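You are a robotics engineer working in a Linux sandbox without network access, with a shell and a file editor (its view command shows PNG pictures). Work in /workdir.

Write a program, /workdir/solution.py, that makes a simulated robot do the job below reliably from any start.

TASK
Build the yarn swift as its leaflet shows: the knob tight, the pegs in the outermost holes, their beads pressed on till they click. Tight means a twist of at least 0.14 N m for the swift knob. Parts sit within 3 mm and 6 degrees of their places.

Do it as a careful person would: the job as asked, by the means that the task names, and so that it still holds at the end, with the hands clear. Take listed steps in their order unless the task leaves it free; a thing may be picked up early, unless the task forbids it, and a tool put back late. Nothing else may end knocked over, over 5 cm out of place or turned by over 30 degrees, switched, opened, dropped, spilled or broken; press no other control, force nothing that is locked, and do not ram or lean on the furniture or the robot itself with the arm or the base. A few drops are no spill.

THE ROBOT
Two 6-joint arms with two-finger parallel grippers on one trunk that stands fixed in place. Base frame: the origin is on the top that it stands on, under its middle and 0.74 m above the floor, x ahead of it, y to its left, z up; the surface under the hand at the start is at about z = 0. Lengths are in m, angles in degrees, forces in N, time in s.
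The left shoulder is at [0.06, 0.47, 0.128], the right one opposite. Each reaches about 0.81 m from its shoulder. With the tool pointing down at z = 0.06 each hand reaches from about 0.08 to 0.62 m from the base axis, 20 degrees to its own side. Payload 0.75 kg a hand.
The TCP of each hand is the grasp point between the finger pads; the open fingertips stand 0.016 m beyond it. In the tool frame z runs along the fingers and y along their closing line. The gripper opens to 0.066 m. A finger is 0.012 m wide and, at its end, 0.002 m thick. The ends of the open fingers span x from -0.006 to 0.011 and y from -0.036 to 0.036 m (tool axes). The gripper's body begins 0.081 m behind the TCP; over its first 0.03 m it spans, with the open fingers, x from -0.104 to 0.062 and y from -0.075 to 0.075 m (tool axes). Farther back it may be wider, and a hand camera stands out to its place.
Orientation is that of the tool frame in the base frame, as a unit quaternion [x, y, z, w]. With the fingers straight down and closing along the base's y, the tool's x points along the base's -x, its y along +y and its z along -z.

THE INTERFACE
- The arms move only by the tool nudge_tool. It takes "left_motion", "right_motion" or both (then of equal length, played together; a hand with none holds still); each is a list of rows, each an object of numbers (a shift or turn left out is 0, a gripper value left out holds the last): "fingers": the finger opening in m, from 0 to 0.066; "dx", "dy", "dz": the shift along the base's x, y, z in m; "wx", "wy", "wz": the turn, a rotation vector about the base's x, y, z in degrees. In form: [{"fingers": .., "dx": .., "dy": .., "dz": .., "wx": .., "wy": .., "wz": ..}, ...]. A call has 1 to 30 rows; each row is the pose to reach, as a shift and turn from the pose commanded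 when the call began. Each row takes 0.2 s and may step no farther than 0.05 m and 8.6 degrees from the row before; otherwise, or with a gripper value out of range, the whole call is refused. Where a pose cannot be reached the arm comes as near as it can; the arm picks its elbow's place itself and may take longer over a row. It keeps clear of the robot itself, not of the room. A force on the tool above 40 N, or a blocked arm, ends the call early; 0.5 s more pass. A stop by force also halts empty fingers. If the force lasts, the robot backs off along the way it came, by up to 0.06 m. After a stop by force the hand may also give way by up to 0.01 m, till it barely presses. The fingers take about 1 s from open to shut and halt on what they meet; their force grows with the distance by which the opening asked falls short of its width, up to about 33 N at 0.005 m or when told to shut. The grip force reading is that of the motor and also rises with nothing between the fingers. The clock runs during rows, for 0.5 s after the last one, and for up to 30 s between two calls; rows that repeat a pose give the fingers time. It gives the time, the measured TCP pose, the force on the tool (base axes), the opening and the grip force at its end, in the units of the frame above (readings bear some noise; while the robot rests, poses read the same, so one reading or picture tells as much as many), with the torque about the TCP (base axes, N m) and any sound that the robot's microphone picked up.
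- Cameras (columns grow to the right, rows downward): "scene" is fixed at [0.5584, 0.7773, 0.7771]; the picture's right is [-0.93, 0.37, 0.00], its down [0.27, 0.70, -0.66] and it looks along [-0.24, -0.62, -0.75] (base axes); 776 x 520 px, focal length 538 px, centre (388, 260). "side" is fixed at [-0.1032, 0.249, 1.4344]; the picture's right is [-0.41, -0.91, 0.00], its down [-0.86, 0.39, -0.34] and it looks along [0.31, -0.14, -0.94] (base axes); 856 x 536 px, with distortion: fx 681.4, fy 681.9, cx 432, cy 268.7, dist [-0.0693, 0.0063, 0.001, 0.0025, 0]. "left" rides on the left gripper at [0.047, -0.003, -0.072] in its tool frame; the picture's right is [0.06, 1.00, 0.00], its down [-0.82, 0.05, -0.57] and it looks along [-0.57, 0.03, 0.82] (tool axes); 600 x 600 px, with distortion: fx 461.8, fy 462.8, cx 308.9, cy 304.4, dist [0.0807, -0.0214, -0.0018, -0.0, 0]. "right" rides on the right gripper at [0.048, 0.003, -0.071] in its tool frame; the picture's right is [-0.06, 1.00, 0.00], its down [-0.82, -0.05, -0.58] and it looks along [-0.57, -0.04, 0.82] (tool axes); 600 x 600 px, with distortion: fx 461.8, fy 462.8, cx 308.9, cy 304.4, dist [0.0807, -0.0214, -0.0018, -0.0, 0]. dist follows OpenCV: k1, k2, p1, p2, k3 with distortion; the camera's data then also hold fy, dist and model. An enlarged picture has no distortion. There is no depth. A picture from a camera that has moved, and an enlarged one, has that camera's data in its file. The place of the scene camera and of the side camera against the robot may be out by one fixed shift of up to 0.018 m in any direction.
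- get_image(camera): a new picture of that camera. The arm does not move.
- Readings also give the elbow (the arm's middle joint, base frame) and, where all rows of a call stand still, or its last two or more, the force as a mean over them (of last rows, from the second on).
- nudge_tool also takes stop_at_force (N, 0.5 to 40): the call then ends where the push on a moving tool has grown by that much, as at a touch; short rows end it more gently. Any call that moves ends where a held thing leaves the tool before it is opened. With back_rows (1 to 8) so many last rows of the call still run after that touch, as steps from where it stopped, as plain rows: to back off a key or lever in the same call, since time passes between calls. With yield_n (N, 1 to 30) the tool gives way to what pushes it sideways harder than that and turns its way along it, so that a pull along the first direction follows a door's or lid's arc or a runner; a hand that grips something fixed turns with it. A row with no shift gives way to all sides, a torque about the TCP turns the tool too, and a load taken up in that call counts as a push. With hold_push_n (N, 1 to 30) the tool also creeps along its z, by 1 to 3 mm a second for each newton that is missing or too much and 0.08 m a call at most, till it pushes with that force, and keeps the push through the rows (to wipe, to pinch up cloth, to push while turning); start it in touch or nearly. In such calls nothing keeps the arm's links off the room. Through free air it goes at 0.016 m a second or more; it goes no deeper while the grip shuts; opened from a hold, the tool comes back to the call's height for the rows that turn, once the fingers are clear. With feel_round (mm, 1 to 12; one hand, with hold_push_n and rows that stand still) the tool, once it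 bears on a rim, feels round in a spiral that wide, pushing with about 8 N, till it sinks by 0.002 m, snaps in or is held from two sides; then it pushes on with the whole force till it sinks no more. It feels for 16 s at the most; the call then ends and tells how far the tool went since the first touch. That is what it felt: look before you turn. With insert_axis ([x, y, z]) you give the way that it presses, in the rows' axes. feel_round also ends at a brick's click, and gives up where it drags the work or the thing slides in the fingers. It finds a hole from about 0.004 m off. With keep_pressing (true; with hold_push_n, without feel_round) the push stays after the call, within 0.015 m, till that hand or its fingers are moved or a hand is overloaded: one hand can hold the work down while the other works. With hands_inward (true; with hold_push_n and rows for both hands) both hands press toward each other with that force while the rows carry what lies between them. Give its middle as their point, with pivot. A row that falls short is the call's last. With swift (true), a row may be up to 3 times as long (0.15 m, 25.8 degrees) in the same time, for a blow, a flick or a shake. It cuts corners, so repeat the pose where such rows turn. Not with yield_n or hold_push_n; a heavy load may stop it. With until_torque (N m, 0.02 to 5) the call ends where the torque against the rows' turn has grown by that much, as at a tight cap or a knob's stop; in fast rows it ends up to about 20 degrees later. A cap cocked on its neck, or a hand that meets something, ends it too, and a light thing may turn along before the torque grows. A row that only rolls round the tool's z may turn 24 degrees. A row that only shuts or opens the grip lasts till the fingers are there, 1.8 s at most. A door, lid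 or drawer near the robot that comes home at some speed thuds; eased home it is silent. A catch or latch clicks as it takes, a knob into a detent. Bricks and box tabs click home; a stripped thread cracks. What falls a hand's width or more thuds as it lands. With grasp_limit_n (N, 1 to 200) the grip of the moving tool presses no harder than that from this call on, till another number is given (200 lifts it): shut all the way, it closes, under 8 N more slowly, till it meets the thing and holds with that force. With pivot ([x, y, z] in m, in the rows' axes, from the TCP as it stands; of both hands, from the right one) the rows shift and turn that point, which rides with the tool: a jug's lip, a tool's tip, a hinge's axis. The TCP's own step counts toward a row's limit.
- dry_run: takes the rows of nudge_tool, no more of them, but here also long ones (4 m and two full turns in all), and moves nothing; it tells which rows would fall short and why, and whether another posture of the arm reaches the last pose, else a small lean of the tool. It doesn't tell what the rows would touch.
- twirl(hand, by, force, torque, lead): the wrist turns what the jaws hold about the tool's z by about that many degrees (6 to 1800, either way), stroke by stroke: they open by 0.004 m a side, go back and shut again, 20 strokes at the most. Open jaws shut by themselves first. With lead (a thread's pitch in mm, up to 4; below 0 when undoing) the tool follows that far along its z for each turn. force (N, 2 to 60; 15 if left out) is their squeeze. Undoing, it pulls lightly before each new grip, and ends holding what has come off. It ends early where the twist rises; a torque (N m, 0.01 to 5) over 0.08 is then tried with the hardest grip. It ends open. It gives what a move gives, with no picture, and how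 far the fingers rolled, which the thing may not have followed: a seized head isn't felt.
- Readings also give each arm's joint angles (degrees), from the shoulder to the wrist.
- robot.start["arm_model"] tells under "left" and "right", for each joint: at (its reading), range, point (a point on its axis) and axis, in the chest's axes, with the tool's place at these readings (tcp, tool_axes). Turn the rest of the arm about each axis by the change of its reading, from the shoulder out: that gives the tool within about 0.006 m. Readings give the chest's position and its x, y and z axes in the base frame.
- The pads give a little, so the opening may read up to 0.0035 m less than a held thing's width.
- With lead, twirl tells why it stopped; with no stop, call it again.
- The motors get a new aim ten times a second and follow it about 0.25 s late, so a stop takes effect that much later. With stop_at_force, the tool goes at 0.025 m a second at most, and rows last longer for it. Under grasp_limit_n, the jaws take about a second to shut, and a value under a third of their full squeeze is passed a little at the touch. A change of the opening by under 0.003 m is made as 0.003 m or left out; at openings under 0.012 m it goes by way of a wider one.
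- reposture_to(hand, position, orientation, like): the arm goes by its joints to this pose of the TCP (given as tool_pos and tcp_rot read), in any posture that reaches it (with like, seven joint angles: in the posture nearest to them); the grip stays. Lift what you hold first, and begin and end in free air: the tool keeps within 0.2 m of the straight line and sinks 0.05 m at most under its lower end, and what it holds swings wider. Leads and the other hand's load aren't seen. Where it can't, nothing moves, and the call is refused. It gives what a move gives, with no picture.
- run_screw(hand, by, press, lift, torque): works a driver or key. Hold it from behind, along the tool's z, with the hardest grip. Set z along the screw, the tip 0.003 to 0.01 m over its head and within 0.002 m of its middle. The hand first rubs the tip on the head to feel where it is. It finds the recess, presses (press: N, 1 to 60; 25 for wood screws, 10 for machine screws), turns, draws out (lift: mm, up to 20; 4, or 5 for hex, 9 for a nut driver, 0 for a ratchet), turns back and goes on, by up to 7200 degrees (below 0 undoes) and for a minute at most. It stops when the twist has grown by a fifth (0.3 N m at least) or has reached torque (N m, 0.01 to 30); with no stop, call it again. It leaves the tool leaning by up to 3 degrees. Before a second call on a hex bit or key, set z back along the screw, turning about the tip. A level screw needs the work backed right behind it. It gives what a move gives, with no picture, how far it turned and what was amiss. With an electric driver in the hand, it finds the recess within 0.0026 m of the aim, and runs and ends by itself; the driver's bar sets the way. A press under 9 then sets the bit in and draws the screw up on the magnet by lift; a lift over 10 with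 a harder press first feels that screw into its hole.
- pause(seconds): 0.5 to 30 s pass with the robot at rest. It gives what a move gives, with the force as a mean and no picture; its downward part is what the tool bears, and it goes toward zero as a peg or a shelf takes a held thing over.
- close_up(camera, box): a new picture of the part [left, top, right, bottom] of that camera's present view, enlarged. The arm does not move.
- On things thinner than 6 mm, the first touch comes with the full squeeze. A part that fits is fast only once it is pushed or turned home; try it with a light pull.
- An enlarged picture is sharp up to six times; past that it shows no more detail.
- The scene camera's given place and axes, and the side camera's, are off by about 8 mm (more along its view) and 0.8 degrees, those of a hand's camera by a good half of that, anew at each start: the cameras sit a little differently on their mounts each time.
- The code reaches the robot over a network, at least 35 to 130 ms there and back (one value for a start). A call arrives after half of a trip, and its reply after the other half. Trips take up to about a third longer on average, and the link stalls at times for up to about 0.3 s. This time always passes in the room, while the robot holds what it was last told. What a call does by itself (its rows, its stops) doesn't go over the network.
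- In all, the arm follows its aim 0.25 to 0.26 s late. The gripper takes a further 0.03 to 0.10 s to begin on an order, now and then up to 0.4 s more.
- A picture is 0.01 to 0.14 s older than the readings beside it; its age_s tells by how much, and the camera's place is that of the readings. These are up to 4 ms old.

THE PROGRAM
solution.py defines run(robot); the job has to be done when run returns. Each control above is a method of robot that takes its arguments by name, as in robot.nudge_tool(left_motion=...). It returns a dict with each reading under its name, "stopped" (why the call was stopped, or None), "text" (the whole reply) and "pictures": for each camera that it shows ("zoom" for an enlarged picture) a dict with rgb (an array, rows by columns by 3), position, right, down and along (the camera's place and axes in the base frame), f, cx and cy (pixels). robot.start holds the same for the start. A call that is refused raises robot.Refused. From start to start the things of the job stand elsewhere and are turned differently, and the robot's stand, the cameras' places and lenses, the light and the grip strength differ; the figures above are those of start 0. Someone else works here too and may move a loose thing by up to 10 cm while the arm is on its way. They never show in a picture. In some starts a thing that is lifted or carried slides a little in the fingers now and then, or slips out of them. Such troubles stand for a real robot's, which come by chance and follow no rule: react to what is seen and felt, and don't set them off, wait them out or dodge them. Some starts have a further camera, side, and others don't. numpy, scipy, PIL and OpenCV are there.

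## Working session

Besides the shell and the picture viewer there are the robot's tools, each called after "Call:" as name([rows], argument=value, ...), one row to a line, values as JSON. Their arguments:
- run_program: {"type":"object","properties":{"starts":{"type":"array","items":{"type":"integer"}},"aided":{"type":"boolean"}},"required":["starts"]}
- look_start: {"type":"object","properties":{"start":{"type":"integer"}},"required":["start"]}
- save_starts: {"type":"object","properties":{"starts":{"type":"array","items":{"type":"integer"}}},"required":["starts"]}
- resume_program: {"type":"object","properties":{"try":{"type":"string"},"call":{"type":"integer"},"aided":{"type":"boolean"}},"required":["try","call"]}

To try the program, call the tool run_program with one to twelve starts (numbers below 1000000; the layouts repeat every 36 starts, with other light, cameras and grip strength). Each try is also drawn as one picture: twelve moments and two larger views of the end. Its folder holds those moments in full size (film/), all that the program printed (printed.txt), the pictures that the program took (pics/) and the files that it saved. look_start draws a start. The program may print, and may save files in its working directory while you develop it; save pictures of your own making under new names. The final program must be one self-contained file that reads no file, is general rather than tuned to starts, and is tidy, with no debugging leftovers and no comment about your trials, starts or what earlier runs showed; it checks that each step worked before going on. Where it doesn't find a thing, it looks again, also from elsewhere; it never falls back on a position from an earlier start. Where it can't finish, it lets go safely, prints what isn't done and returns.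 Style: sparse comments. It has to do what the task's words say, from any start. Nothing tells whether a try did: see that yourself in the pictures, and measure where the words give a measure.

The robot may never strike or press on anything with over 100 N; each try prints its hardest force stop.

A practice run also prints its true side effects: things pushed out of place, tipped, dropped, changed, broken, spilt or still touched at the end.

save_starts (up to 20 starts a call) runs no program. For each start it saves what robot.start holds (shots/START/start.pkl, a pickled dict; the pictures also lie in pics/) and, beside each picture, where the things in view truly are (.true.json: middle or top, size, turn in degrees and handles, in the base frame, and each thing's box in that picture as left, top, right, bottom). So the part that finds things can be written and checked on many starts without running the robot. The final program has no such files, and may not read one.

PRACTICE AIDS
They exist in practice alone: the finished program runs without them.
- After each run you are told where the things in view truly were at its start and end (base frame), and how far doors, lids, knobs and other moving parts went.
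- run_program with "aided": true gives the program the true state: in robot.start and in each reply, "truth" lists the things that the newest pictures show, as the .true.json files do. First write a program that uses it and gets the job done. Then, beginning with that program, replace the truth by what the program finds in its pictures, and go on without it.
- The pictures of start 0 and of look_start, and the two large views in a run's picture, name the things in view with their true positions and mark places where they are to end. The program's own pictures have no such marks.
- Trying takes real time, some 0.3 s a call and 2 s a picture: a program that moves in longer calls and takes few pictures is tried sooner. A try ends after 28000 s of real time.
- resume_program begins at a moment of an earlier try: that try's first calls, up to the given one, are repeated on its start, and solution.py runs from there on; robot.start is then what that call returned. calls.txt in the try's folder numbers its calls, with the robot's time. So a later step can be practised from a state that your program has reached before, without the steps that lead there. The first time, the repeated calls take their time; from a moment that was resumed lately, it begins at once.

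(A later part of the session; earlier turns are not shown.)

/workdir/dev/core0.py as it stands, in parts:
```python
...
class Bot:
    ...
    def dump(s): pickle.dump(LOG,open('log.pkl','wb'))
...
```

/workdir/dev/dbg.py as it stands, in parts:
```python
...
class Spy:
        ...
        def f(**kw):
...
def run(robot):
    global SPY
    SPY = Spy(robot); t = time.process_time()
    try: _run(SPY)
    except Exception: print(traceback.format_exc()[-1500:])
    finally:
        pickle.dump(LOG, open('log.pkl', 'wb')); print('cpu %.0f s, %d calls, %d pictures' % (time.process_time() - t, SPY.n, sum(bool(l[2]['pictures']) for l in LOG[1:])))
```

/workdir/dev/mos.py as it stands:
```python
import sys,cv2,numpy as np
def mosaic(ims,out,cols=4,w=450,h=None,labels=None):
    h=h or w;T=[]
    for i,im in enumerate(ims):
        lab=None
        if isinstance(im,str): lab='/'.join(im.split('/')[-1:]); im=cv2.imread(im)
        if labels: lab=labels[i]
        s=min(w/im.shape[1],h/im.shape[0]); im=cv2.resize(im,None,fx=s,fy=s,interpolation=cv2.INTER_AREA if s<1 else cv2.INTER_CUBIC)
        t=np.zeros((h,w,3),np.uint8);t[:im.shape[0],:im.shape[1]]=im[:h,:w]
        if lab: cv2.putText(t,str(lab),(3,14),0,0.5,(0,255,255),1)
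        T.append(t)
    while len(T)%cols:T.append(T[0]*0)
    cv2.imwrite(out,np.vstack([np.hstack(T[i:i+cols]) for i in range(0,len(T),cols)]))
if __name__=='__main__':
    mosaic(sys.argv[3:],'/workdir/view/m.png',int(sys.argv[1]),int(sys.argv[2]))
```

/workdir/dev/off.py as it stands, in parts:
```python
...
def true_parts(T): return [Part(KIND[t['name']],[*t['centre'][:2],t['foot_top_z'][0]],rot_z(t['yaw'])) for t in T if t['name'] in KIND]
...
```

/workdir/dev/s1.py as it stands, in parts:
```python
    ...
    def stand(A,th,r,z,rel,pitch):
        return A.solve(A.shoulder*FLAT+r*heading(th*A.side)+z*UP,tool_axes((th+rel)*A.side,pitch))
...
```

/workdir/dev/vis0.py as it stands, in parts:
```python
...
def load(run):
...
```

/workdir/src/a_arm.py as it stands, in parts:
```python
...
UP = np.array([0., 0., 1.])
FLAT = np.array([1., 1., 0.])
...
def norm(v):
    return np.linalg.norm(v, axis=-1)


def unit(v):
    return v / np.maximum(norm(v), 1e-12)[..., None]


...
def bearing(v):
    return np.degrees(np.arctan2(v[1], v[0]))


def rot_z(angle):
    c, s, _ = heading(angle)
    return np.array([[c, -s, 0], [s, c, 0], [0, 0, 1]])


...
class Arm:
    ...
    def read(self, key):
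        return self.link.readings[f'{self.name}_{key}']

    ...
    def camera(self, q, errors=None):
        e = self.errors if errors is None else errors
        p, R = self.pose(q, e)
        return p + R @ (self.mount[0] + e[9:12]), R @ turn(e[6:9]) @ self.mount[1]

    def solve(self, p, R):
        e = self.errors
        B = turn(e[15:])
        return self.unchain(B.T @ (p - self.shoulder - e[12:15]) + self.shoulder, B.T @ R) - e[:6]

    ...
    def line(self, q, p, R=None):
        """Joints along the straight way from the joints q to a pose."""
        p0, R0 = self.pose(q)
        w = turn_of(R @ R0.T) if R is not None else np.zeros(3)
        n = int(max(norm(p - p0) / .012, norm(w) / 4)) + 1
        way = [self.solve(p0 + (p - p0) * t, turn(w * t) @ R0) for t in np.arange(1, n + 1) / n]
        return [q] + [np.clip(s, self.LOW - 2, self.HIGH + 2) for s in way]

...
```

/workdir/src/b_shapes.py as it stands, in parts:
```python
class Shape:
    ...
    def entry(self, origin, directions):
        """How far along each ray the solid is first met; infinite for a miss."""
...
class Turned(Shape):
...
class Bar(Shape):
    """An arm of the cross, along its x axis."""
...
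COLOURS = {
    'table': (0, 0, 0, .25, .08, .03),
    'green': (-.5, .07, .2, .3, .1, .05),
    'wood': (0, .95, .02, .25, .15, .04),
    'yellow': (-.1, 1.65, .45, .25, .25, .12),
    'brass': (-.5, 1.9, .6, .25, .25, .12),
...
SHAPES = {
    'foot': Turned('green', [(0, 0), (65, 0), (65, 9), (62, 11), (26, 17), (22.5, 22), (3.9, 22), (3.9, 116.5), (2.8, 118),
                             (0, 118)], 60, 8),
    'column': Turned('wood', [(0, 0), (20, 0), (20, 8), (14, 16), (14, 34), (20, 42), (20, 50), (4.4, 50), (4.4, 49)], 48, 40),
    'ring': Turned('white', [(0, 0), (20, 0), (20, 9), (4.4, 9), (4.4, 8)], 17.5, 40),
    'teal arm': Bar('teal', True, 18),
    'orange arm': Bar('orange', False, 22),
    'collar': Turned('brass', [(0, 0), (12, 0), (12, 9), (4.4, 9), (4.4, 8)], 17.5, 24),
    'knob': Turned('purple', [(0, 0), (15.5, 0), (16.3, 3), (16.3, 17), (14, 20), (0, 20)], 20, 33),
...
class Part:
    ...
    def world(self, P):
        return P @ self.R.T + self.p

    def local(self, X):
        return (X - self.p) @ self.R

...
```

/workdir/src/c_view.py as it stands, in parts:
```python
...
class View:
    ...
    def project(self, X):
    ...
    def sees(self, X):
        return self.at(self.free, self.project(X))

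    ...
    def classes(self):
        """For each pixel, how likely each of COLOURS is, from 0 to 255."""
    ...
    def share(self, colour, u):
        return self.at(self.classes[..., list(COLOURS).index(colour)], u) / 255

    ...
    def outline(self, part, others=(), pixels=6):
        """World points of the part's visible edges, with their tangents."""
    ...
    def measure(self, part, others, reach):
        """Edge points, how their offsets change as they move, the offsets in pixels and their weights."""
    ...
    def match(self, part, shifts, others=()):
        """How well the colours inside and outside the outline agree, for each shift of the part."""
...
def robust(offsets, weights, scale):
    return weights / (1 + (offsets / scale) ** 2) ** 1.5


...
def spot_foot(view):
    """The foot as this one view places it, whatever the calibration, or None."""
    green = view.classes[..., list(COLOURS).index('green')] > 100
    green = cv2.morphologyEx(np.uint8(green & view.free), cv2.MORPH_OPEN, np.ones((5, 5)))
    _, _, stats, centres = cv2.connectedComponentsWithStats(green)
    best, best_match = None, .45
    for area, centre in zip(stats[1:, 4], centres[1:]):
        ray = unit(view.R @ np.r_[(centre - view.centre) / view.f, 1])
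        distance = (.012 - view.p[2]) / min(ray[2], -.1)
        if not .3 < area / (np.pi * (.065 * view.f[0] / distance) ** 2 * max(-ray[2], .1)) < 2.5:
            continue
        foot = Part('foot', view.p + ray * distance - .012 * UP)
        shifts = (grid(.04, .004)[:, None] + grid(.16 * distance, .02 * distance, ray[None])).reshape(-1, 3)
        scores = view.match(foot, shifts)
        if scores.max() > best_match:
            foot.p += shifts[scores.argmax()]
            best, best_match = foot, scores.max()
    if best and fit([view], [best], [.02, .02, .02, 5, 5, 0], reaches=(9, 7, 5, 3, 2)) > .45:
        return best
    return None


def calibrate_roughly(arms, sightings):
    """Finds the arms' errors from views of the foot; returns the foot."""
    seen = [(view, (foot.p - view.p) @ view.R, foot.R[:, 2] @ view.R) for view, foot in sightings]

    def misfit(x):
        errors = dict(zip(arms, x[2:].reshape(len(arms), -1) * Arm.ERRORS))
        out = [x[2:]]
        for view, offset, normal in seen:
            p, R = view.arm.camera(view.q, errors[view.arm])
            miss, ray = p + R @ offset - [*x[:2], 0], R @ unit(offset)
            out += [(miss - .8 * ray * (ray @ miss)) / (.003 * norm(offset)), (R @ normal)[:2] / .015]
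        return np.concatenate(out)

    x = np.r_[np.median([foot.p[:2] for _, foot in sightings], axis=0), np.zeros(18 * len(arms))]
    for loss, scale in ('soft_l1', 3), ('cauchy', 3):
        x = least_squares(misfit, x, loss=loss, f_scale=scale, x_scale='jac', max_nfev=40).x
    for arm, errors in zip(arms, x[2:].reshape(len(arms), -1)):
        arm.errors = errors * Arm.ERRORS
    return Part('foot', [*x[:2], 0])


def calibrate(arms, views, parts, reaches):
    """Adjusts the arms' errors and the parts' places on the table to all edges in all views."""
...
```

```bash
cd /workdir; python3 - <<'E'
import re
s=open('src/b_shapes.py').read()
a=s.index("    'table': (0");b=s.index("}\n\nSHAPES")
s=s[:a]+"""    'table': (0, 0, 0, .2, .05, .025),
    'green': (-.5, .14, .15, .22, .06, .035),
    'wood': (-.15, .85, .03, .25, .12, .025),
    'yellow': (-.28, 1.36, .32, .28, .17, .06),
    'purple': (-.5, .3, -.42, .22, .08, .08),
    'white': (.25, .33, 0, .2, .06, .025),
    'teal': (-.37, -.49, .35, .25, .22, .1),
    'orange': (-.2, 1.24, -.08, .25, .14, .03),
    'brown': (-.62, .89, -.01, .16, .07, .02),
    'black': (-1.2, .24, -.01, .35, .08, .03),
"""+s[b:]
s=s.replace("Turned('brass'","Turned('yellow'")
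open('src/b_shapes.py','w').write(s)
E
cat > src/d_find.py <<'E'

class Table:
    """The table from above: where it is bare, and where the leaflets and the wall stand."""
    CELL = .005

    def __init__(self, views):
        self.cells = np.moveaxis(np.mgrid[-.1:.8:self.CELL, -.7:.7:self.CELL, 0:1][..., 0], 0, -1)
        bare, white, count = np.zeros((3, *self.cells.shape[:2]))
        for view in views:
            u = view.project(self.cells)
            seen = view.at(view.free, u) & (norm(self.cells - view.p) < 3 * view.p[2])
            bare = np.maximum(bare, seen * view.share('table', u))
            white, count = white + seen * view.share('white', u), count + seen
        bare = cv2.morphologyEx(np.uint8(bare > .6), cv2.MORPH_OPEN, np.ones((3, 3)))
        paper = cv2.blur((white / np.maximum(count, 1) > .3) * 1., (7, 7)) > .3
        paper = np.uint8(paper & (bare == 0) & (self.cells[..., 0] > .33))
        paper = cv2.morphologyEx(paper, cv2.MORPH_OPEN, np.ones((7, 15)))
        self.depth = np.cumsum(np.maximum.accumulate(paper), axis=0) * self.CELL
        _, labels, stats, _ = cv2.connectedComponentsWithStats(bare & (self.depth == 0))
        top = cv2.findNonZero(np.uint8(labels == 1 + stats[1:, 4].argmax()))
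        self.top = cv2.fillConvexPoly(np.zeros_like(bare), cv2.convexHull(top), 1) & (self.depth < .012)
        self.room = cv2.distanceTransform(self.top, cv2.DIST_L2, 5) * self.CELL
        self.bare = bare > 0

    def at(self, image, X):
        i = np.rint((X - self.cells[0, 0])[..., :2] / self.CELL).astype(int)
        i = np.clip(i, 0, np.array(image.shape) - 1)
        return image[i[..., 0], i[..., 1]]

    def balls(self):
        depth, cells = self.depth[::2, ::4], self.cells[::2, ::4]
        slope = (depth > 0) & (depth < .2)
        return np.c_[cells[slope][:, :2] + [.008, 0], depth[slope] * 1.37 - .006, np.full(slope.sum(), .01)]


def merit(views, part, others=()):
    """Fits a part that stands on the table; tells from 0 to 1 how well its edges and colours agree."""
    views = [view for view in views if len(view.outline(part, others)[0]) >= 8]
    if not views:
        return 0
    edges = fit(views, [part], [.004, .004, 0, 0, 0, 3 * isinstance(part.shape, Bar)], others, reaches=(4, 3, 2))
    colours = sorted(view.match(part, np.zeros((1, 3)), others)[0] for view in views)
    return edges * max(np.mean(colours[len(colours) // 2:]), 0)


def peaks(places, scores, floor, apart):
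    out = []
    for i in np.argsort(-scores):
        if scores[i] < floor:
            break
        if all(norm(places[i] - places[j]) > apart for j in out):
            out.append(i)
    return out


def round_places(views, kind, table):
    shape, base = SHAPES[kind], .009 * (kind == 'peg')
    cells = np.mgrid[-.1:.75:.0025, -.7:.7:.0025, base:1].reshape(3, -1).T
    cells = cells[table.at(table.room, cells) > 0]
    total = np.zeros(len(cells))
    for view in views:
        coloured = cv2.dilate(view.classes[..., list(COLOURS).index(shape.colour)], np.ones((9, 9))) * view.free
        likely = np.flatnonzero((view.at(coloured, view.project(cells + UP * shape.height * .6)) > 150)
                                & (norm(cells - view.p) < .7))
        tiles = np.floor(cells[likely] / .08) @ [100, 1, 0]
        for tile in np.unique(tiles):
            members = likely[tiles == tile]
            middle = cells[members].mean(0)
            total[members] += np.maximum(view.match(Part(kind, middle), cells[members] - middle), 0) ** 2
    return [Part(kind, cells[i]) for i in peaks(cells, total, .2, .02)[:12]]


def bar_places(views, kind, table):
    votes = 0
    for view in views:
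        u = view.project(table.cells + UP * Bar.height)
        votes = votes + view.at(view.free, u) * view.share(SHAPES[kind].band, u) * (norm(table.cells - view.p) < .7)
    votes = cv2.blur(votes * table.top, (5, 5)).ravel()
    cells = table.cells.reshape(-1, 3)
    bands = cells[peaks(cells, votes, .35, .04)[:8]]
    places = [Part(kind, (a + b) / 2, rot_z(bearing(a - b))) for i, a in enumerate(bands) for b in bands[:i]
              if abs(norm(a - b) - 2 * np.mean(Bar.BAND)) < .015]
    for place in places:
        seeing = [view for view in views if view.sees(place.p)]
        if seeing:
            fit(seeing, [place], [.005, .005, 0, 0, 0, 4], reaches=(10, 7))
    return places


def detect(views, wanted, table, known=()):
    """Finds the wanted number of each kind of part on the table, apart from the known ones."""
    ranked = []
    kinds = set(wanted) | ({'bead', 'collar'} if {'bead', 'collar'} & set(wanted) else set())
    for kind in sorted(kinds):
        places = (bar_places if isinstance(SHAPES[kind], Bar) else round_places)(views, kind, table)
        ranked += [(merit(views, place, known), place) for place in places]
    taken = []
    for score, place in sorted(ranked, key=lambda entry: -entry[0]):
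        if score > .25 and all(norm((place.p - other.p)[:2]) > .015 or other.p[2] > .03 for other in [*known, *taken]):
            place.score = score
            taken.append(place)
    return [place for kind, count in wanted.items() for place in [t for t in taken if t.kind == kind][:count]]

E
cat > dev/v3.py <<'E'
from off import *
from multiprocessing import Pool
W={'column':1,'ring':1,'teal arm':1,'orange arm':1,'collar':1,'knob':1,'peg':4,'bead':4}
def one(run):
    t0=time.time();arms,V,T=views(run);P=true_parts(T);F=[p for p in P if p.kind=='foot'][0]
    S=[(v,spot_foot(v)) for v in V];s=''.join('F' if f else '.' for v,f in S);S=[x for x in S if x[1]]
    foot=calibrate_roughly(arms,S);m=calibrate(arms,V,[foot],(5,3,2));t1=time.time()
    tb=Table(V);D=detect(V,{k:n+2 for k,n in W.items()},tb,[foot]);t2=time.time();o=[];good=[]
    for k in W:
        d=[x for x in D if x.kind==k];good+=d[:W[k]];e=[min(norm((x.p-p.p-foot.p+F.p)[:2]) for p in P if p.kind==k)*1000 for x in d]
        o.append(k[:3]+':'+','.join(('%.2f'%x.score)[1:]+('' if y<6 else '!') for x,y in zip(d,e)))
    m2=calibrate(arms,V,[foot]+good,(4,3,2,2));pickle.dump(([a.errors for a in arms],[(p.kind,p.p,p.R) for p in [foot]+good]),open(run+'/cal3.pkl','wb'))
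    im=np.dstack([tb.bare*120+tb.top*100,tb.top*100,(tb.depth>0)*200]).astype(np.uint8)[::-1,::-1].copy()
    for p in good+[foot]: cv2.circle(im,(int((.7-p.p[1])*200),int((.8-p.p[0])*200)),2,(0,255,255),-1)
    return '%s %s %.2f %.2f %s t %s'%(run[-7:],s,m,m2,' '.join(o),np.round(np.diff([t0,t1,t2,time.time()]))),im
if __name__=='__main__':
    out=Pool(2).map(one,sys.argv[1:] or sorted(glob.glob('../runs/02[45]_*')))
    for o in out: print(o[0])
    mosaic([o[1] for o in out],'/workdir/view/m.png',4,420,270,[o[0][:7] for o in out])
E
cd dev; export OMP_NUM_THREADS=1; time python3 v3.py
```

```text
_start1 .F.F.F.FFF.FFF.FFFFF 0.37 0.42 col:.61 rin:.61 tea:.39 ora: col:.38,.31! kno:.40 peg:.57,.45,.42,.29 bea:.72,.62,.40,.34 t [7. 8. 2.]
_start3 .FFF.FFFFF.F.F.FFFFF 0.39 0.41 col:.71 rin:.48 tea:.41 ora:.42 col:.63,.26! kno:.36 peg:.59,.54,.43,.36 bea:.73,.73,.69,.58 t [8. 8. 2.]
start10 .FF..FFFFF.FFF.FFFFF 0.38 0.40 col:.65 rin:.77,.46!,.29! tea:.37 ora:.30 col:.56 kno:.54 peg:.59,.56,.54,.53,.34!,.28! bea:.77,.75,.72,.55 t [8. 7. 2.]
start11 .FFF.FFFFFFFFF.FFFFF 0.40 0.39 col:.73 rin:.78,.42!,.39! tea:.41 ora:.38 col:.71 kno:.61 peg:.70,.60,.60,.58 bea:.94,.94,.87,.87 t [8. 7. 2.]
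start15 .FF..FFFFF.FFFFFFFFF 0.79 0.52 col:.47 rin: tea:.28 ora:.36 col:.37! kno:.30!,.25 peg:.45!,.34,.33,.32 bea:.64,.60!,.50,.48! t [9. 7. 2.]
start19 .FFF.FFFFF.F.FFFFFFF 0.38 0.38 col:.80 rin:.74 tea:.65 ora: col:.66,.30! kno:.53 peg:.62,.61,.57,.49 bea:.92,.92,.82,.79 t [9. 8. 2.]
_start2 .FF..FFFFF.FFFFFFFFF 0.38 0.36 col:.64 rin:.66,.35!,.32! tea:.44 ora:.46 col:.55,.38! kno:.43 peg:.41,.37,.32,.30 bea:.90,.72,.70,.42 t [8. 7. 2.]
start22 .FFF.FFFFF.FFF.FFFFF 0.34 0.37 col:.79 rin:.82 tea:.49 ora:.40 col:.48,.29! kno:.60 peg:.61,.57,.52,.45 bea:.99,.96,.91,.90 t [8. 8. 2.]
start23 .FFF.FFFFF.FFF.FFFFF 0.36 0.35 col:.61 rin:.62,.25! tea:.41 ora:.42 col:.62,.30! kno:.52 peg:.60,.56,.50,.50 bea:.91,.87,.84,.84 t [8. 7. 2.]
start27 .FFFFFFFFF.FF..FFFFF 0.41 0.42 col:.79 rin:.59,.29! tea:.54 ora:.30 col:.51 kno:.59 peg:.58,.54,.46,.46 bea:.88,.83,.72,.45 t [8. 8. 2.]
start35 .FFF.FFFFF.FFF.FFFFF 0.42 0.45 col:.42 rin:.69,.28! tea:.41 ora:.54 col:.61,.32! kno:.47! peg:.56,.55,.55,.52 bea:.75,.75,.72,.65 t [8. 7. 2.]
_start7 .FFF.FFFFFFFFF..FFFF 0.66 0.68 col:.42! rin:.49 tea: ora: col:.28! kno:.30 peg:.47,.46,.32,.31,.27! bea:.32!,.29!,.27!,.25! t [9. 7. 2.]
real	1m47.605s
user	3m23.575s
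sys	0m7.200s
```

View /workdir/view/m.png

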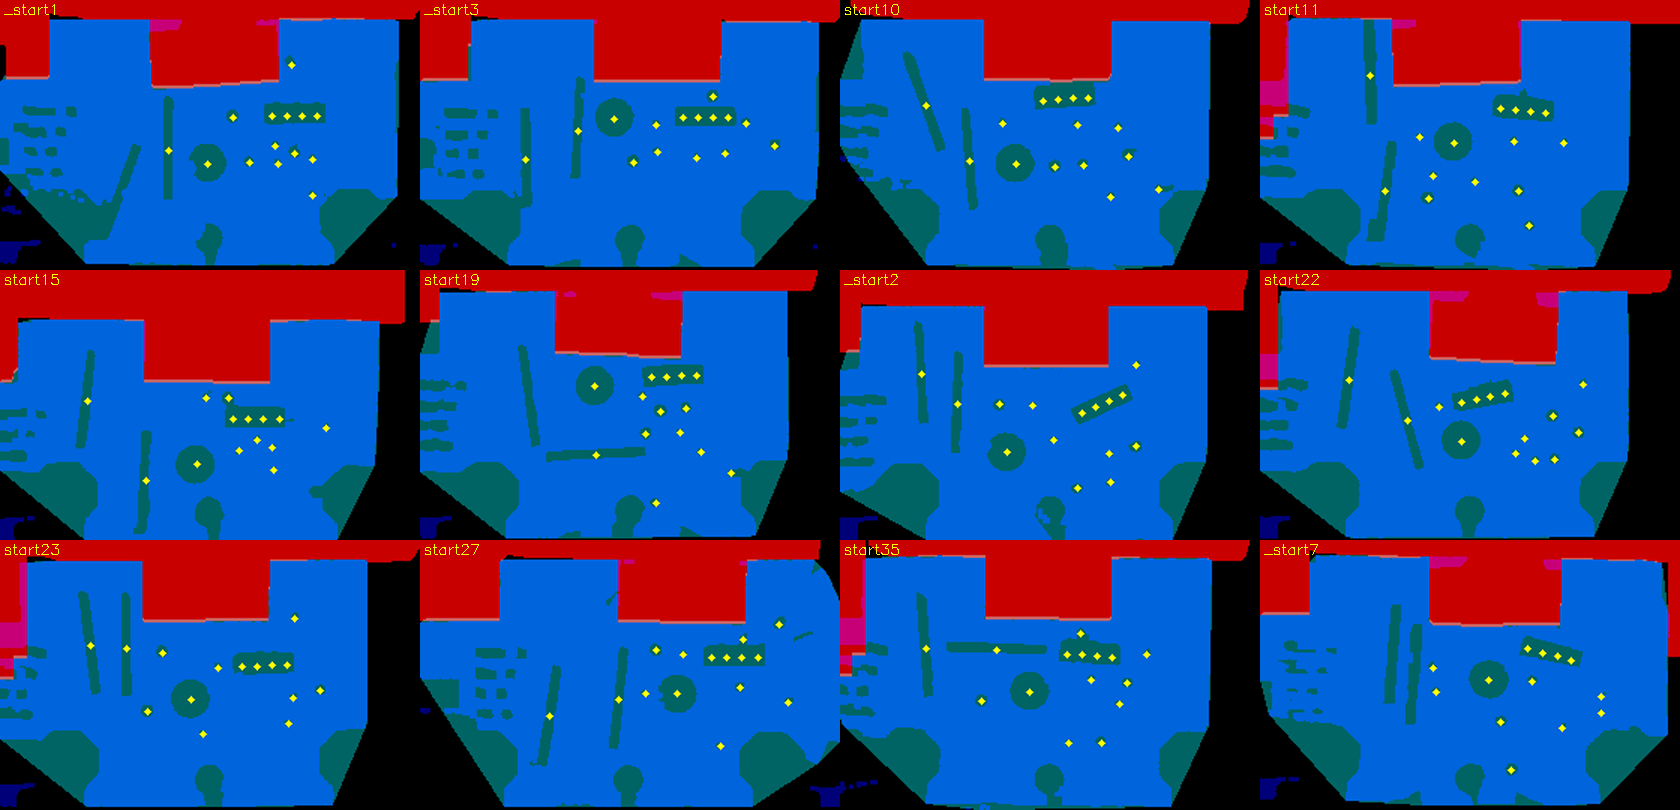

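```bash
cd /workdir/dev; cat > v4.py <<'E'
from off import *
for run in sys.argv[1:]:
    arms,V,T=views(run)
    S=[(v,spot_foot(v)) for v in V];S=[x for x in S if x[1]]
    seen=[(v,(f.p-v.p)@v.R,f.R[:,2]@v.R) for v,f in S]
    foot=calibrate_roughly(arms,S)
    for a in arms: print('  ',(a.errors*np.r_[[1]*9,[1000]*6,1,1,1]).round(2))
    for v,o,n in seen:
        v.place();print(v.arm.name,v.n,v.q.round(0),((v.p+v.R@o-foot.p)@v.R*1000).round(1),np.degrees(v.R@n)[:2].round(1),round(norm(o),2))
    print(V[0].f,V[0].centre,V[0].distortion,arms[0].mount[0],arms[1].mount[0])
E
python3 v4.py ../runs/025_start7 ../runs/025_start15
```

```text
   [  9.89   0.65  -0.39   2.8    0.37  -0.47  -0.35   0.31  -0.02   3.34   1.24  -3.   -43.31  -3.59   1.38  -0.26   0.16   0.19]
   [-5.98  0.2  -0.12 -1.04  0.76  2.42  0.04  0.08  0.02 -1.64  0.79 -4.61  7.48 90.16  0.61  0.04 -0.1  -0.25]
right 8 [ 68. -35. 108.   0. 108.   1.] [-0.7  1.2  4.4] [-0.2  0.2] 0.54
right 10 [ 86. -19.  96.  -0.  95.   0.] [-84.9 574.8 442.3] [ 3.1 -1.5] 1.04
right 12 [ 55. -25.  98.   0.  92.  -0.] [-0.1 -0.6  2.3] [-0.1  0.2] 0.48
right 16 [ 72.  15.  77. -10.  86.  75.] [-0.1 -0.3  0.5] [-0.2  0. ] 0.3
right 18 [ 56. -36. 131.   1.  55.  -1.] [ 0.3 -0.2  2. ] [-0.1  0.1] 0.39
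right 20 [ 30.  13.  79.  20.  87. -88.] [ 0.1 -0.2  1.7] [-0.1  0. ] 0.35
right 22 [  59.   27.   55.   -9.   96. -105.] [-0.  -0.2  0.1] [-0.3  0.3] 0.3
right 24 [57. 14. 75.  0. 91. -0.] [-0.  -0.4  0.1] [-0.1  0.2] 0.3
left 27 [-10. -36. 107.   0. 108.   0.] [818.9 460.1 355.8] [-1.3 -1.2] 0.93
left 29 [-68. -35. 108.  -0. 108.  -0.] [0.8 0.3 4.6] [0.1 0.1] 0.62
left 31 [-86. -19.  96.   0.  95.   0.] [-111.5  746.9  702.8] [2.1 1.2] 1.42
left 33 [-55. -25.  98.   0.  92.  -0.] [ 0.6  0.1 -0.1] [0.5 0.4] 0.55
left 39 [-63. -15. 116.  -0.  49.   1.] [ 0.4 -0.1  0.2] [0.3 0.5] 0.38
left 41 [-42.  37.  41. -20.  99.  78.] [-0.1  0.5 -0.3] [0.1 0.5] 0.34
left 43 [-68.  39.  36.  11.  89. 147.] [-0.1 -0.4  1.2] [-1.  -1.9] 0.31
left 45 [-63.  47.  19.  -0. 114.   0.] [-0.4 -0.3  1.1] [-1.2 -0.5] 0.3
[461.8 462.8] [308.4 303.9] [ 0.0807 -0.0214 -0.0018 -0.      0.    ] [ 0.0472 -0.0026 -0.0718] [ 0.048   0.0026 -0.0713]
   [-14.46   0.34  -0.49   2.04  -0.65   1.04  -0.19   0.78  -0.01   3.07   2.79  -5.88   3.13   7.96   1.71   0.23   0.28  -0.14]
   [ 9.64  0.05  0.19  0.27  1.05 -2.23  0.12  0.16 -0.02  1.1   0.08  0.03 -3.13 -7.96 -1.45 -0.1  -0.23  0.19]
right 8 [ 68. -36. 108.  -0. 108.   1.] [1.1 1.1 3.4] [0.1 0. ] 0.56
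right 10 [ 86. -19.  96.   0.  95.   0.] [-0.7  0.1  2.5] [0.  0.1] 0.48
right 16 [91. 17. 75. -8. 83. 57.] [0.1 0.2 0.1] [ 0.1 -0. ] 0.29
right 18 [ 79. -28. 126.   1.  52.  -1.] [ 0.2 -0.6  2. ] [ 0.1 -0.1] 0.38
right 20 [ 55.  20.  68.  20.  90. -84.] [-0.1 -0.1  0.8] [ 0.3 -0. ] 0.34
right 22 [  81.   40.   32.  -10.  106. -106.] [ 0.   0.2 -0.9] [0.1 0.2] 0.29
right 24 [79. 23. 62.  0. 95. -0.] [-0.  -0.  -0.8] [0.1 0. ] 0.29
left 29 [-68. -35. 108.  -0. 108.   0.] [-1.5  0.5  6.2] [0.1 0.6] 0.5
left 31 [-86. -19.  96.   0.  95.   0.] [0.5 0.1 1.9] [-0.1 -0.3] 0.43
left 33 [-55. -25.  97.   0.  92.  -0.] [-1.3 -1.3  2.7] [0.3 0.1] 0.47
left 35 [-22. -15.  93.   0.  95.   1.] [ 91.9 421.5 420.8] [-4.7  4.7] 0.75
left 37 [-84.   9.  82.   0.  89. -67.] [-0.2 -0.2  0.9] [-0.  -0.5] 0.31
left 39 [-76. -48. 137.  -1.  61.   2.] [ 0.2 -0.5  1.4] [-0.1  0. ] 0.39
left 41 [-47.   4.  92. -20.  85.  92.] [-0.6  0.3  1.6] [ 0.3 -0.2] 0.34
left 43 [-79.  15.  74.  10.  89. 103.] [ 0.1 -0.5  0.6] [-0.1 -0.3] 0.31
left 45 [-77.   3.  90.  -0.  87.   1.] [ 0.1 -0.4  0.5] [-0.1 -0.4] 0.3
[461.8 462.8] [308.4 303.9] [ 0.0807 -0.0214 -0.0018 -0.      0.    ] [ 0.0472 -0.0029 -0.0719] [ 0.0481  0.0031 -0.0715]
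```

```bash
cd /workdir; python3 - <<'E'
s=open('src/c_view.py').read()
s=s.replace("""        if not .3 < area /""","""        if distance > .8 or not .3 < area /""")
a=s.index("    seen = [(view, (foot.p");b=s.index("    for arm, errors in zip(arms, x[2:]")
s=s[:a]+"""    middle = np.median([foot.p[:2] for _, foot in sightings], axis=0)
    seen = [(view, (foot.p - view.p) @ view.R, foot.R[:, 2] @ view.R) for view, foot in sightings
            if norm(foot.p[:2] - middle) < .12]

    def misfit(x, scale):
        errors = dict(zip(arms, x[2:].reshape(len(arms), -1) * Arm.ERRORS))
        out = [x[2:]]
        for view, offset, normal in seen:
            p, R = view.arm.camera(view.q, errors[view.arm])
            miss, ray = p + R @ offset - [*x[:2], 0], R @ unit(offset)
            r = np.r_[(miss - .8 * ray * (ray @ miss)) / (.003 * norm(offset)), (R @ normal)[:2] / .015]
            out.append(r * scale / (norm(r) + 1e-9) * np.sqrt(np.log1p(r @ r / scale ** 2)))
        return np.concatenate(out)

    x = np.r_[middle, np.zeros(18 * len(arms))]
    for scale in 20, 4:
        x = least_squares(misfit, x, x_scale='jac', max_nfev=30, args=(scale,)).x
"""+s[b:]
open('src/c_view.py','w').write(s)
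s=open('src/d_find.py').read()
s=s.replace("score > .25","score > .18")
open('src/d_find.py','w').write(s)
E
cd dev; python3 v3.py ../runs/025_start{7,15,19} ../runs/024_start1; cat > v5.py <<'E'
from off import *
from multiprocessing import Pool
def one(run):
    arms,V,T=views(run);E,PP=pickle.load(open(run+'/cal3.pkl','rb'));P=[Part(*p) for p in PP]
    for a,e in zip(arms,E):a.errors=e
    m=calibrate(arms,V,P,(2,2));pickle.dump(([a.errors for a in arms],[(p.kind,p.p,p.R) for p in P]),open(run+'/cal3.pkl','wb'));out=[]
    for v in V:
        for p in P:
            d=norm(p.p-v.p)
            if d>.45:continue
            X,sl,off,w=v.measure(p,P,2.5)
            if len(X):out.append((p.kind,p.local(X),sl@p.R,off,w,np.full(len(X),d)))
    return m,out
if __name__=='__main__':
    R=Pool(2).map(one,sorted(glob.glob('../runs/02[45]_*')));print(np.round([r[0] for r in R],2));O=[o for r in R for o in r[1]]
    for k,sh in SHAPES.items():
        L,S,off,w,d=[np.concatenate([o[i] for o in O if o[0]==k]) for i in range(1,6)]
        def rep(name,m,dirs):
            if m.sum()<30:return
            J=np.stack([(S[m]*x[m]).sum(1) for x in dirs],1)/1000;x=np.zeros(len(dirs))
            for s in(2,1,.7,.7):ww=robust(off[m]-J@x,w[m],s);x=np.linalg.solve(J.T@(J*ww[:,None])+np.eye(len(x))*3,J.T@(ww*off[m]))
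            print('  ',name,'n',m.sum(),'d',x.round(2),'in',np.mean((abs(off[m]-J@x)<.7)&(w[m]>.2)).round(2),'w',w[m].mean().round(2))
        print(k);rad=unit(L*FLAT);up=np.tile(UP,(len(L),1));r=norm(L[:,:2])
        if isinstance(sh,Turned):
            done=np.zeros(len(L),bool)
            for a,b in sh.profile[1:-1]: m=(abs(r-a)<1e-5)&(abs(L[:,2]-b)<1e-5);done|=m;rep('(%.1f,%.1f)'%(a*1e3,b*1e3),m,[rad,up])
            for (a,b),(c,e) in zip(sh.profile,sh.profile[1:]):
                if e>b:rep('side %.0f-%.0f'%(b*1e3,e*1e3),~done&(L[:,2]>b)&(L[:,2]<e),[rad])
        elif k=='bead':
            rep('all',r>-1,[unit(L-sh.middle),up])
            for lo,hi in((0,.006),(.006,.012),(.012,.018),(.018,.03)):rep('z%.3f'%lo,(L[:,2]>lo)&(L[:,2]<hi),[unit(L-sh.middle)])
        else:
            ex,ey=np.sign(L)*[1,0,0],np.sign(L)*[0,1,0];side=abs(abs(L[:,1])-.014)<1e-5;top=abs(L[:,2]-.016)<1e-5;bot=abs(L[:,2])<1e-5
            rep('top side',side&top,[ey,up]);rep('bottom side',side&bot,[ey,up]);rep('end',abs(abs(L[:,0])-.165)<1e-5,[ex])
            for b in sh.BAND:rep('band %.3f'%b,abs(abs(L[:,0])-b)<1e-5,[ex])
            for x in(0,.09,.12,.15):
                c=L*FLAT-ex*x;rep('hole %.2f'%x,(norm(c)<.0056),[unit(c),up,ex])
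E
python3 v5.py
```

```text
_start7 .F.F.FFFFF.F.F.FFFFF 0.44 0.44 col:.79 rin:.81,.25!,.19! tea:.54 ora:.58 col:.48,.30! kno:.48 peg:.59,.57,.56,.51,.22!,.20! bea:.90,.83,.68,.67 t [ 6. 12.  2.]
start15 .FF..FFFFF.FFFFFFFFF 0.35 0.35 col:.66 rin:.71,.28!,.21! tea:.42 ora:.54 col:.57 kno:.42 peg:.55,.55,.49,.49 bea:.92,.87,.85,.81 t [ 8. 11.  3.]
start19 .F.F.FFFFF.F.F.FFFFF 0.38 0.38 col:.80 rin:.73,.19! tea:.66 ora: col:.68,.27! kno:.52 peg:.63,.60,.57,.48,.19! bea:.94,.92,.82,.80 t [ 6. 13.  2.]
_start1 .F.F.FFFFF.FFF.FFFFF 0.37 0.42 col:.60 rin:.61,.21!,.20! tea:.39 ora: col:.38,.29! kno:.40 peg:.58,.46,.37,.29,.21!,.21! bea:.72,.65,.62,.33 t [ 7. 11.  2.]
[0.42 0.41 0.4  0.39 0.36 0.38 0.36 0.38 0.35 0.42 0.45 0.44]
foot
   (65.0,0.0) n 3807 d [0.09 1.42] in 0.72 w 0.96
   (65.0,9.0) n 11934 d [-0.07  0.35] in 0.78 w 0.97
   (62.0,11.0) n 114 d [0.36 0.54] in 1.0 w 1.0
   (26.0,17.0) n 4107 d [ 0.06 -0.22] in 0.79 w 0.75
   (22.5,22.0) n 3996 d [ 0.36 -0.52] in 0.73 w 0.77
   (3.9,22.0) n 887 d [-0.02 -0.25] in 0.87 w 0.91
   (3.9,116.5) n 535 d [-0.04 -0.36] in 0.67 w 0.99
   (2.8,118.0) n 1764 d [ 0.11 -0.05] in 0.73 w 0.96
   side 0-9 n 439 d [0.07] in 0.82 w 1.0
   side 9-11 n 42 d [0.98] in 1.0 w 1.0
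   side 17-22 n 221 d [-0.18] in 0.56 w 0.49
   side 22-116 n 5642 d [-0.04] in 0.75 w 0.91
column
   (20.0,0.0) n 517 d [-0.09  0.06] in 0.94 w 1.0
   (20.0,8.0) n 229 d [-0.02 -0.04] in 0.94 w 1.0
   (20.0,42.0) n 343 d [-0.07 -0.11] in 0.76 w 0.9
   (20.0,50.0) n 957 d [ 0.02 -0.06] in 0.87 w 0.97
   (4.4,50.0) n 508 d [-0.18  0.04] in 0.93 w 1.0
   side 0-8 n 148 d [0.05] in 0.97 w 1.0
   side 16-34 n 139 d [0.08] in 0.77 w 0.91
   side 34-42 n 81 d [0.01] in 0.58 w 0.85
   side 42-50 n 131 d [-0.04] in 0.93 w 1.0
ring
   (20.0,0.0) n 392 d [-0.26  0.27] in 0.81 w 0.97
   (20.0,9.0) n 777 d [-0.04 -0.44] in 0.93 w 1.0
   (4.4,9.0) n 471 d [-0.3   0.07] in 0.97 w 1.0
   side 0-9 n 132 d [-0.1] in 0.83 w 0.99
teal arm
   top side n 1928 d [ 0.01 -0.61] in 0.9 w 1.0
   bottom side n 2411 d [-0.06  0.33] in 0.86 w 1.0
   end n 450 d [0.19] in 0.82 w 1.0
   band 0.040 n 719 d [0.42] in 0.84 w 1.0
   band 0.070 n 618 d [-0.1] in 0.1 w 0.25
   hole 0.00 n 578 d [-0.25  0.07 -0.06] in 0.87 w 1.0
   hole 0.09 n 883 d [-0.24 -0.43  0.14] in 0.9 w 1.0
   hole 0.12 n 806 d [-0.28 -0.39  0.16] in 0.85 w 1.0
   hole 0.15 n 743 d [-0.33 -0.41  0.21] in 0.86 w 1.0
orange arm
   top side n 1149 d [ 0.04 -0.47] in 0.94 w 1.0
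   bottom side n 936 d [-0.11  0.49] in 0.9 w 1.0
   end n 255 d [0.16] in 0.87 w 1.0
   band 0.040 n 295 d [0.24] in 0.78 w 1.0
   band 0.070 n 307 d [-0.25] in 0.14 w 0.35
   hole 0.00 n 251 d [-0.28  0.21 -0.02] in 0.82 w 1.0
   hole 0.09 n 472 d [-0.25 -0.34  0.08] in 0.95 w 1.0
   hole 0.12 n 431 d [-0.25 -0.33  0.11] in 0.95 w 1.0
   hole 0.15 n 449 d [-0.27 -0.4   0.19] in 0.91 w 1.0
collar
   (12.0,0.0) n 214 d [-0.69 -0.14] in 0.5 w 0.79
   (12.0,9.0) n 452 d [-0.12 -0.84] in 0.91 w 1.0
   (4.4,9.0) n 404 d [-0.28  0.12] in 0.9 w 1.0
   side 0-9 n 118 d [-0.35] in 0.72 w 1.0
knob
   (15.5,0.0) n 217 d [0.89 0.35] in 0.83 w 1.0
   (16.3,3.0) n 145 d [ 0.49 -0.33] in 0.7 w 1.0
   (16.3,17.0) n 678 d [ 0.27 -0.58] in 0.44 w 0.76
   (14.0,20.0) n 632 d [0.25 0.36] in 0.53 w 0.89
   side 0-3 n 71 d [0.76] in 0.72 w 0.99
   side 3-17 n 219 d [0.66] in 0.66 w 0.98
peg
   (8.0,11.0) n 789 d [-0.12  0.14] in 0.6 w 0.85
   (8.0,19.0) n 118 d [-0.01  0.01] in 0.99 w 1.0
   (7.0,81.0) n 951 d [-0.11  0.03] in 0.79 w 0.92
   (4.0,81.0) n 586 d [-0.02  0.18] in 0.58 w 0.84
   (4.0,88.0) n 937 d [-0.07 -0.2 ] in 0.82 w 0.97
   (3.0,89.0) n 1108 d [ 0.55 -0.5 ] in 0.54 w 0.96
   side 11-19 n 341 d [-0.01] in 0.85 w 0.96
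   side 19-23 n 181 d [0.15] in 0.87 w 0.98
   side 23-81 n 2082 d [0.04] in 0.95 w 0.99
   side 81-88 n 172 d [0.02] in 0.77 w 0.96
bead
   all n 2418 d [ 0.2  -0.07] in 0.88 w 1.0
   z0.000 n 501 d [0.38] in 0.88 w 1.0
   z0.006 n 785 d [0.12] in 0.91 w 1.0
   z0.012 n 841 d [0.19] in 0.88 w 1.0
   z0.018 n 291 d [0.18] in 0.91 w 1.0
```

```bash
cd /workdir/dev; cat > v6.py <<'E'
from off import *
run='../runs/025_start22'
arms,V,T=views(run);E,PP=pickle.load(open(run+'/cal3.pkl','rb'));P=[Part(*p) for p in PP]
for a,e in zip(arms,E):a.errors=e
ims=[]
for v in V:
    v.place()
    for p in P:
        if 'arm' in p.kind and norm(p.p-v.p)<.42:
            g=np.mgrid[-20:20:.25,-170:170:.25]/1000;X=p.world(np.dstack([g[1],g[0],0*g[0]+.016]));U=v.project(X).astype(np.float32)
            if v.sees(X).mean()>.5:
                o=cv2.remap(v.rgb[:,:,::-1],U[...,0],U[...,1],cv2.INTER_CUBIC)
                for x in range(-160,161,10):cv2.line(o,(680+4*x,0),(680+4*x,30 if x%50==0 else 12),(0,0,255))
                ims.append(o)
cv2.imwrite('../view/m.png',np.vstack(ims[:5]))
E
python3 v6.py
```

```text
(no output)
```

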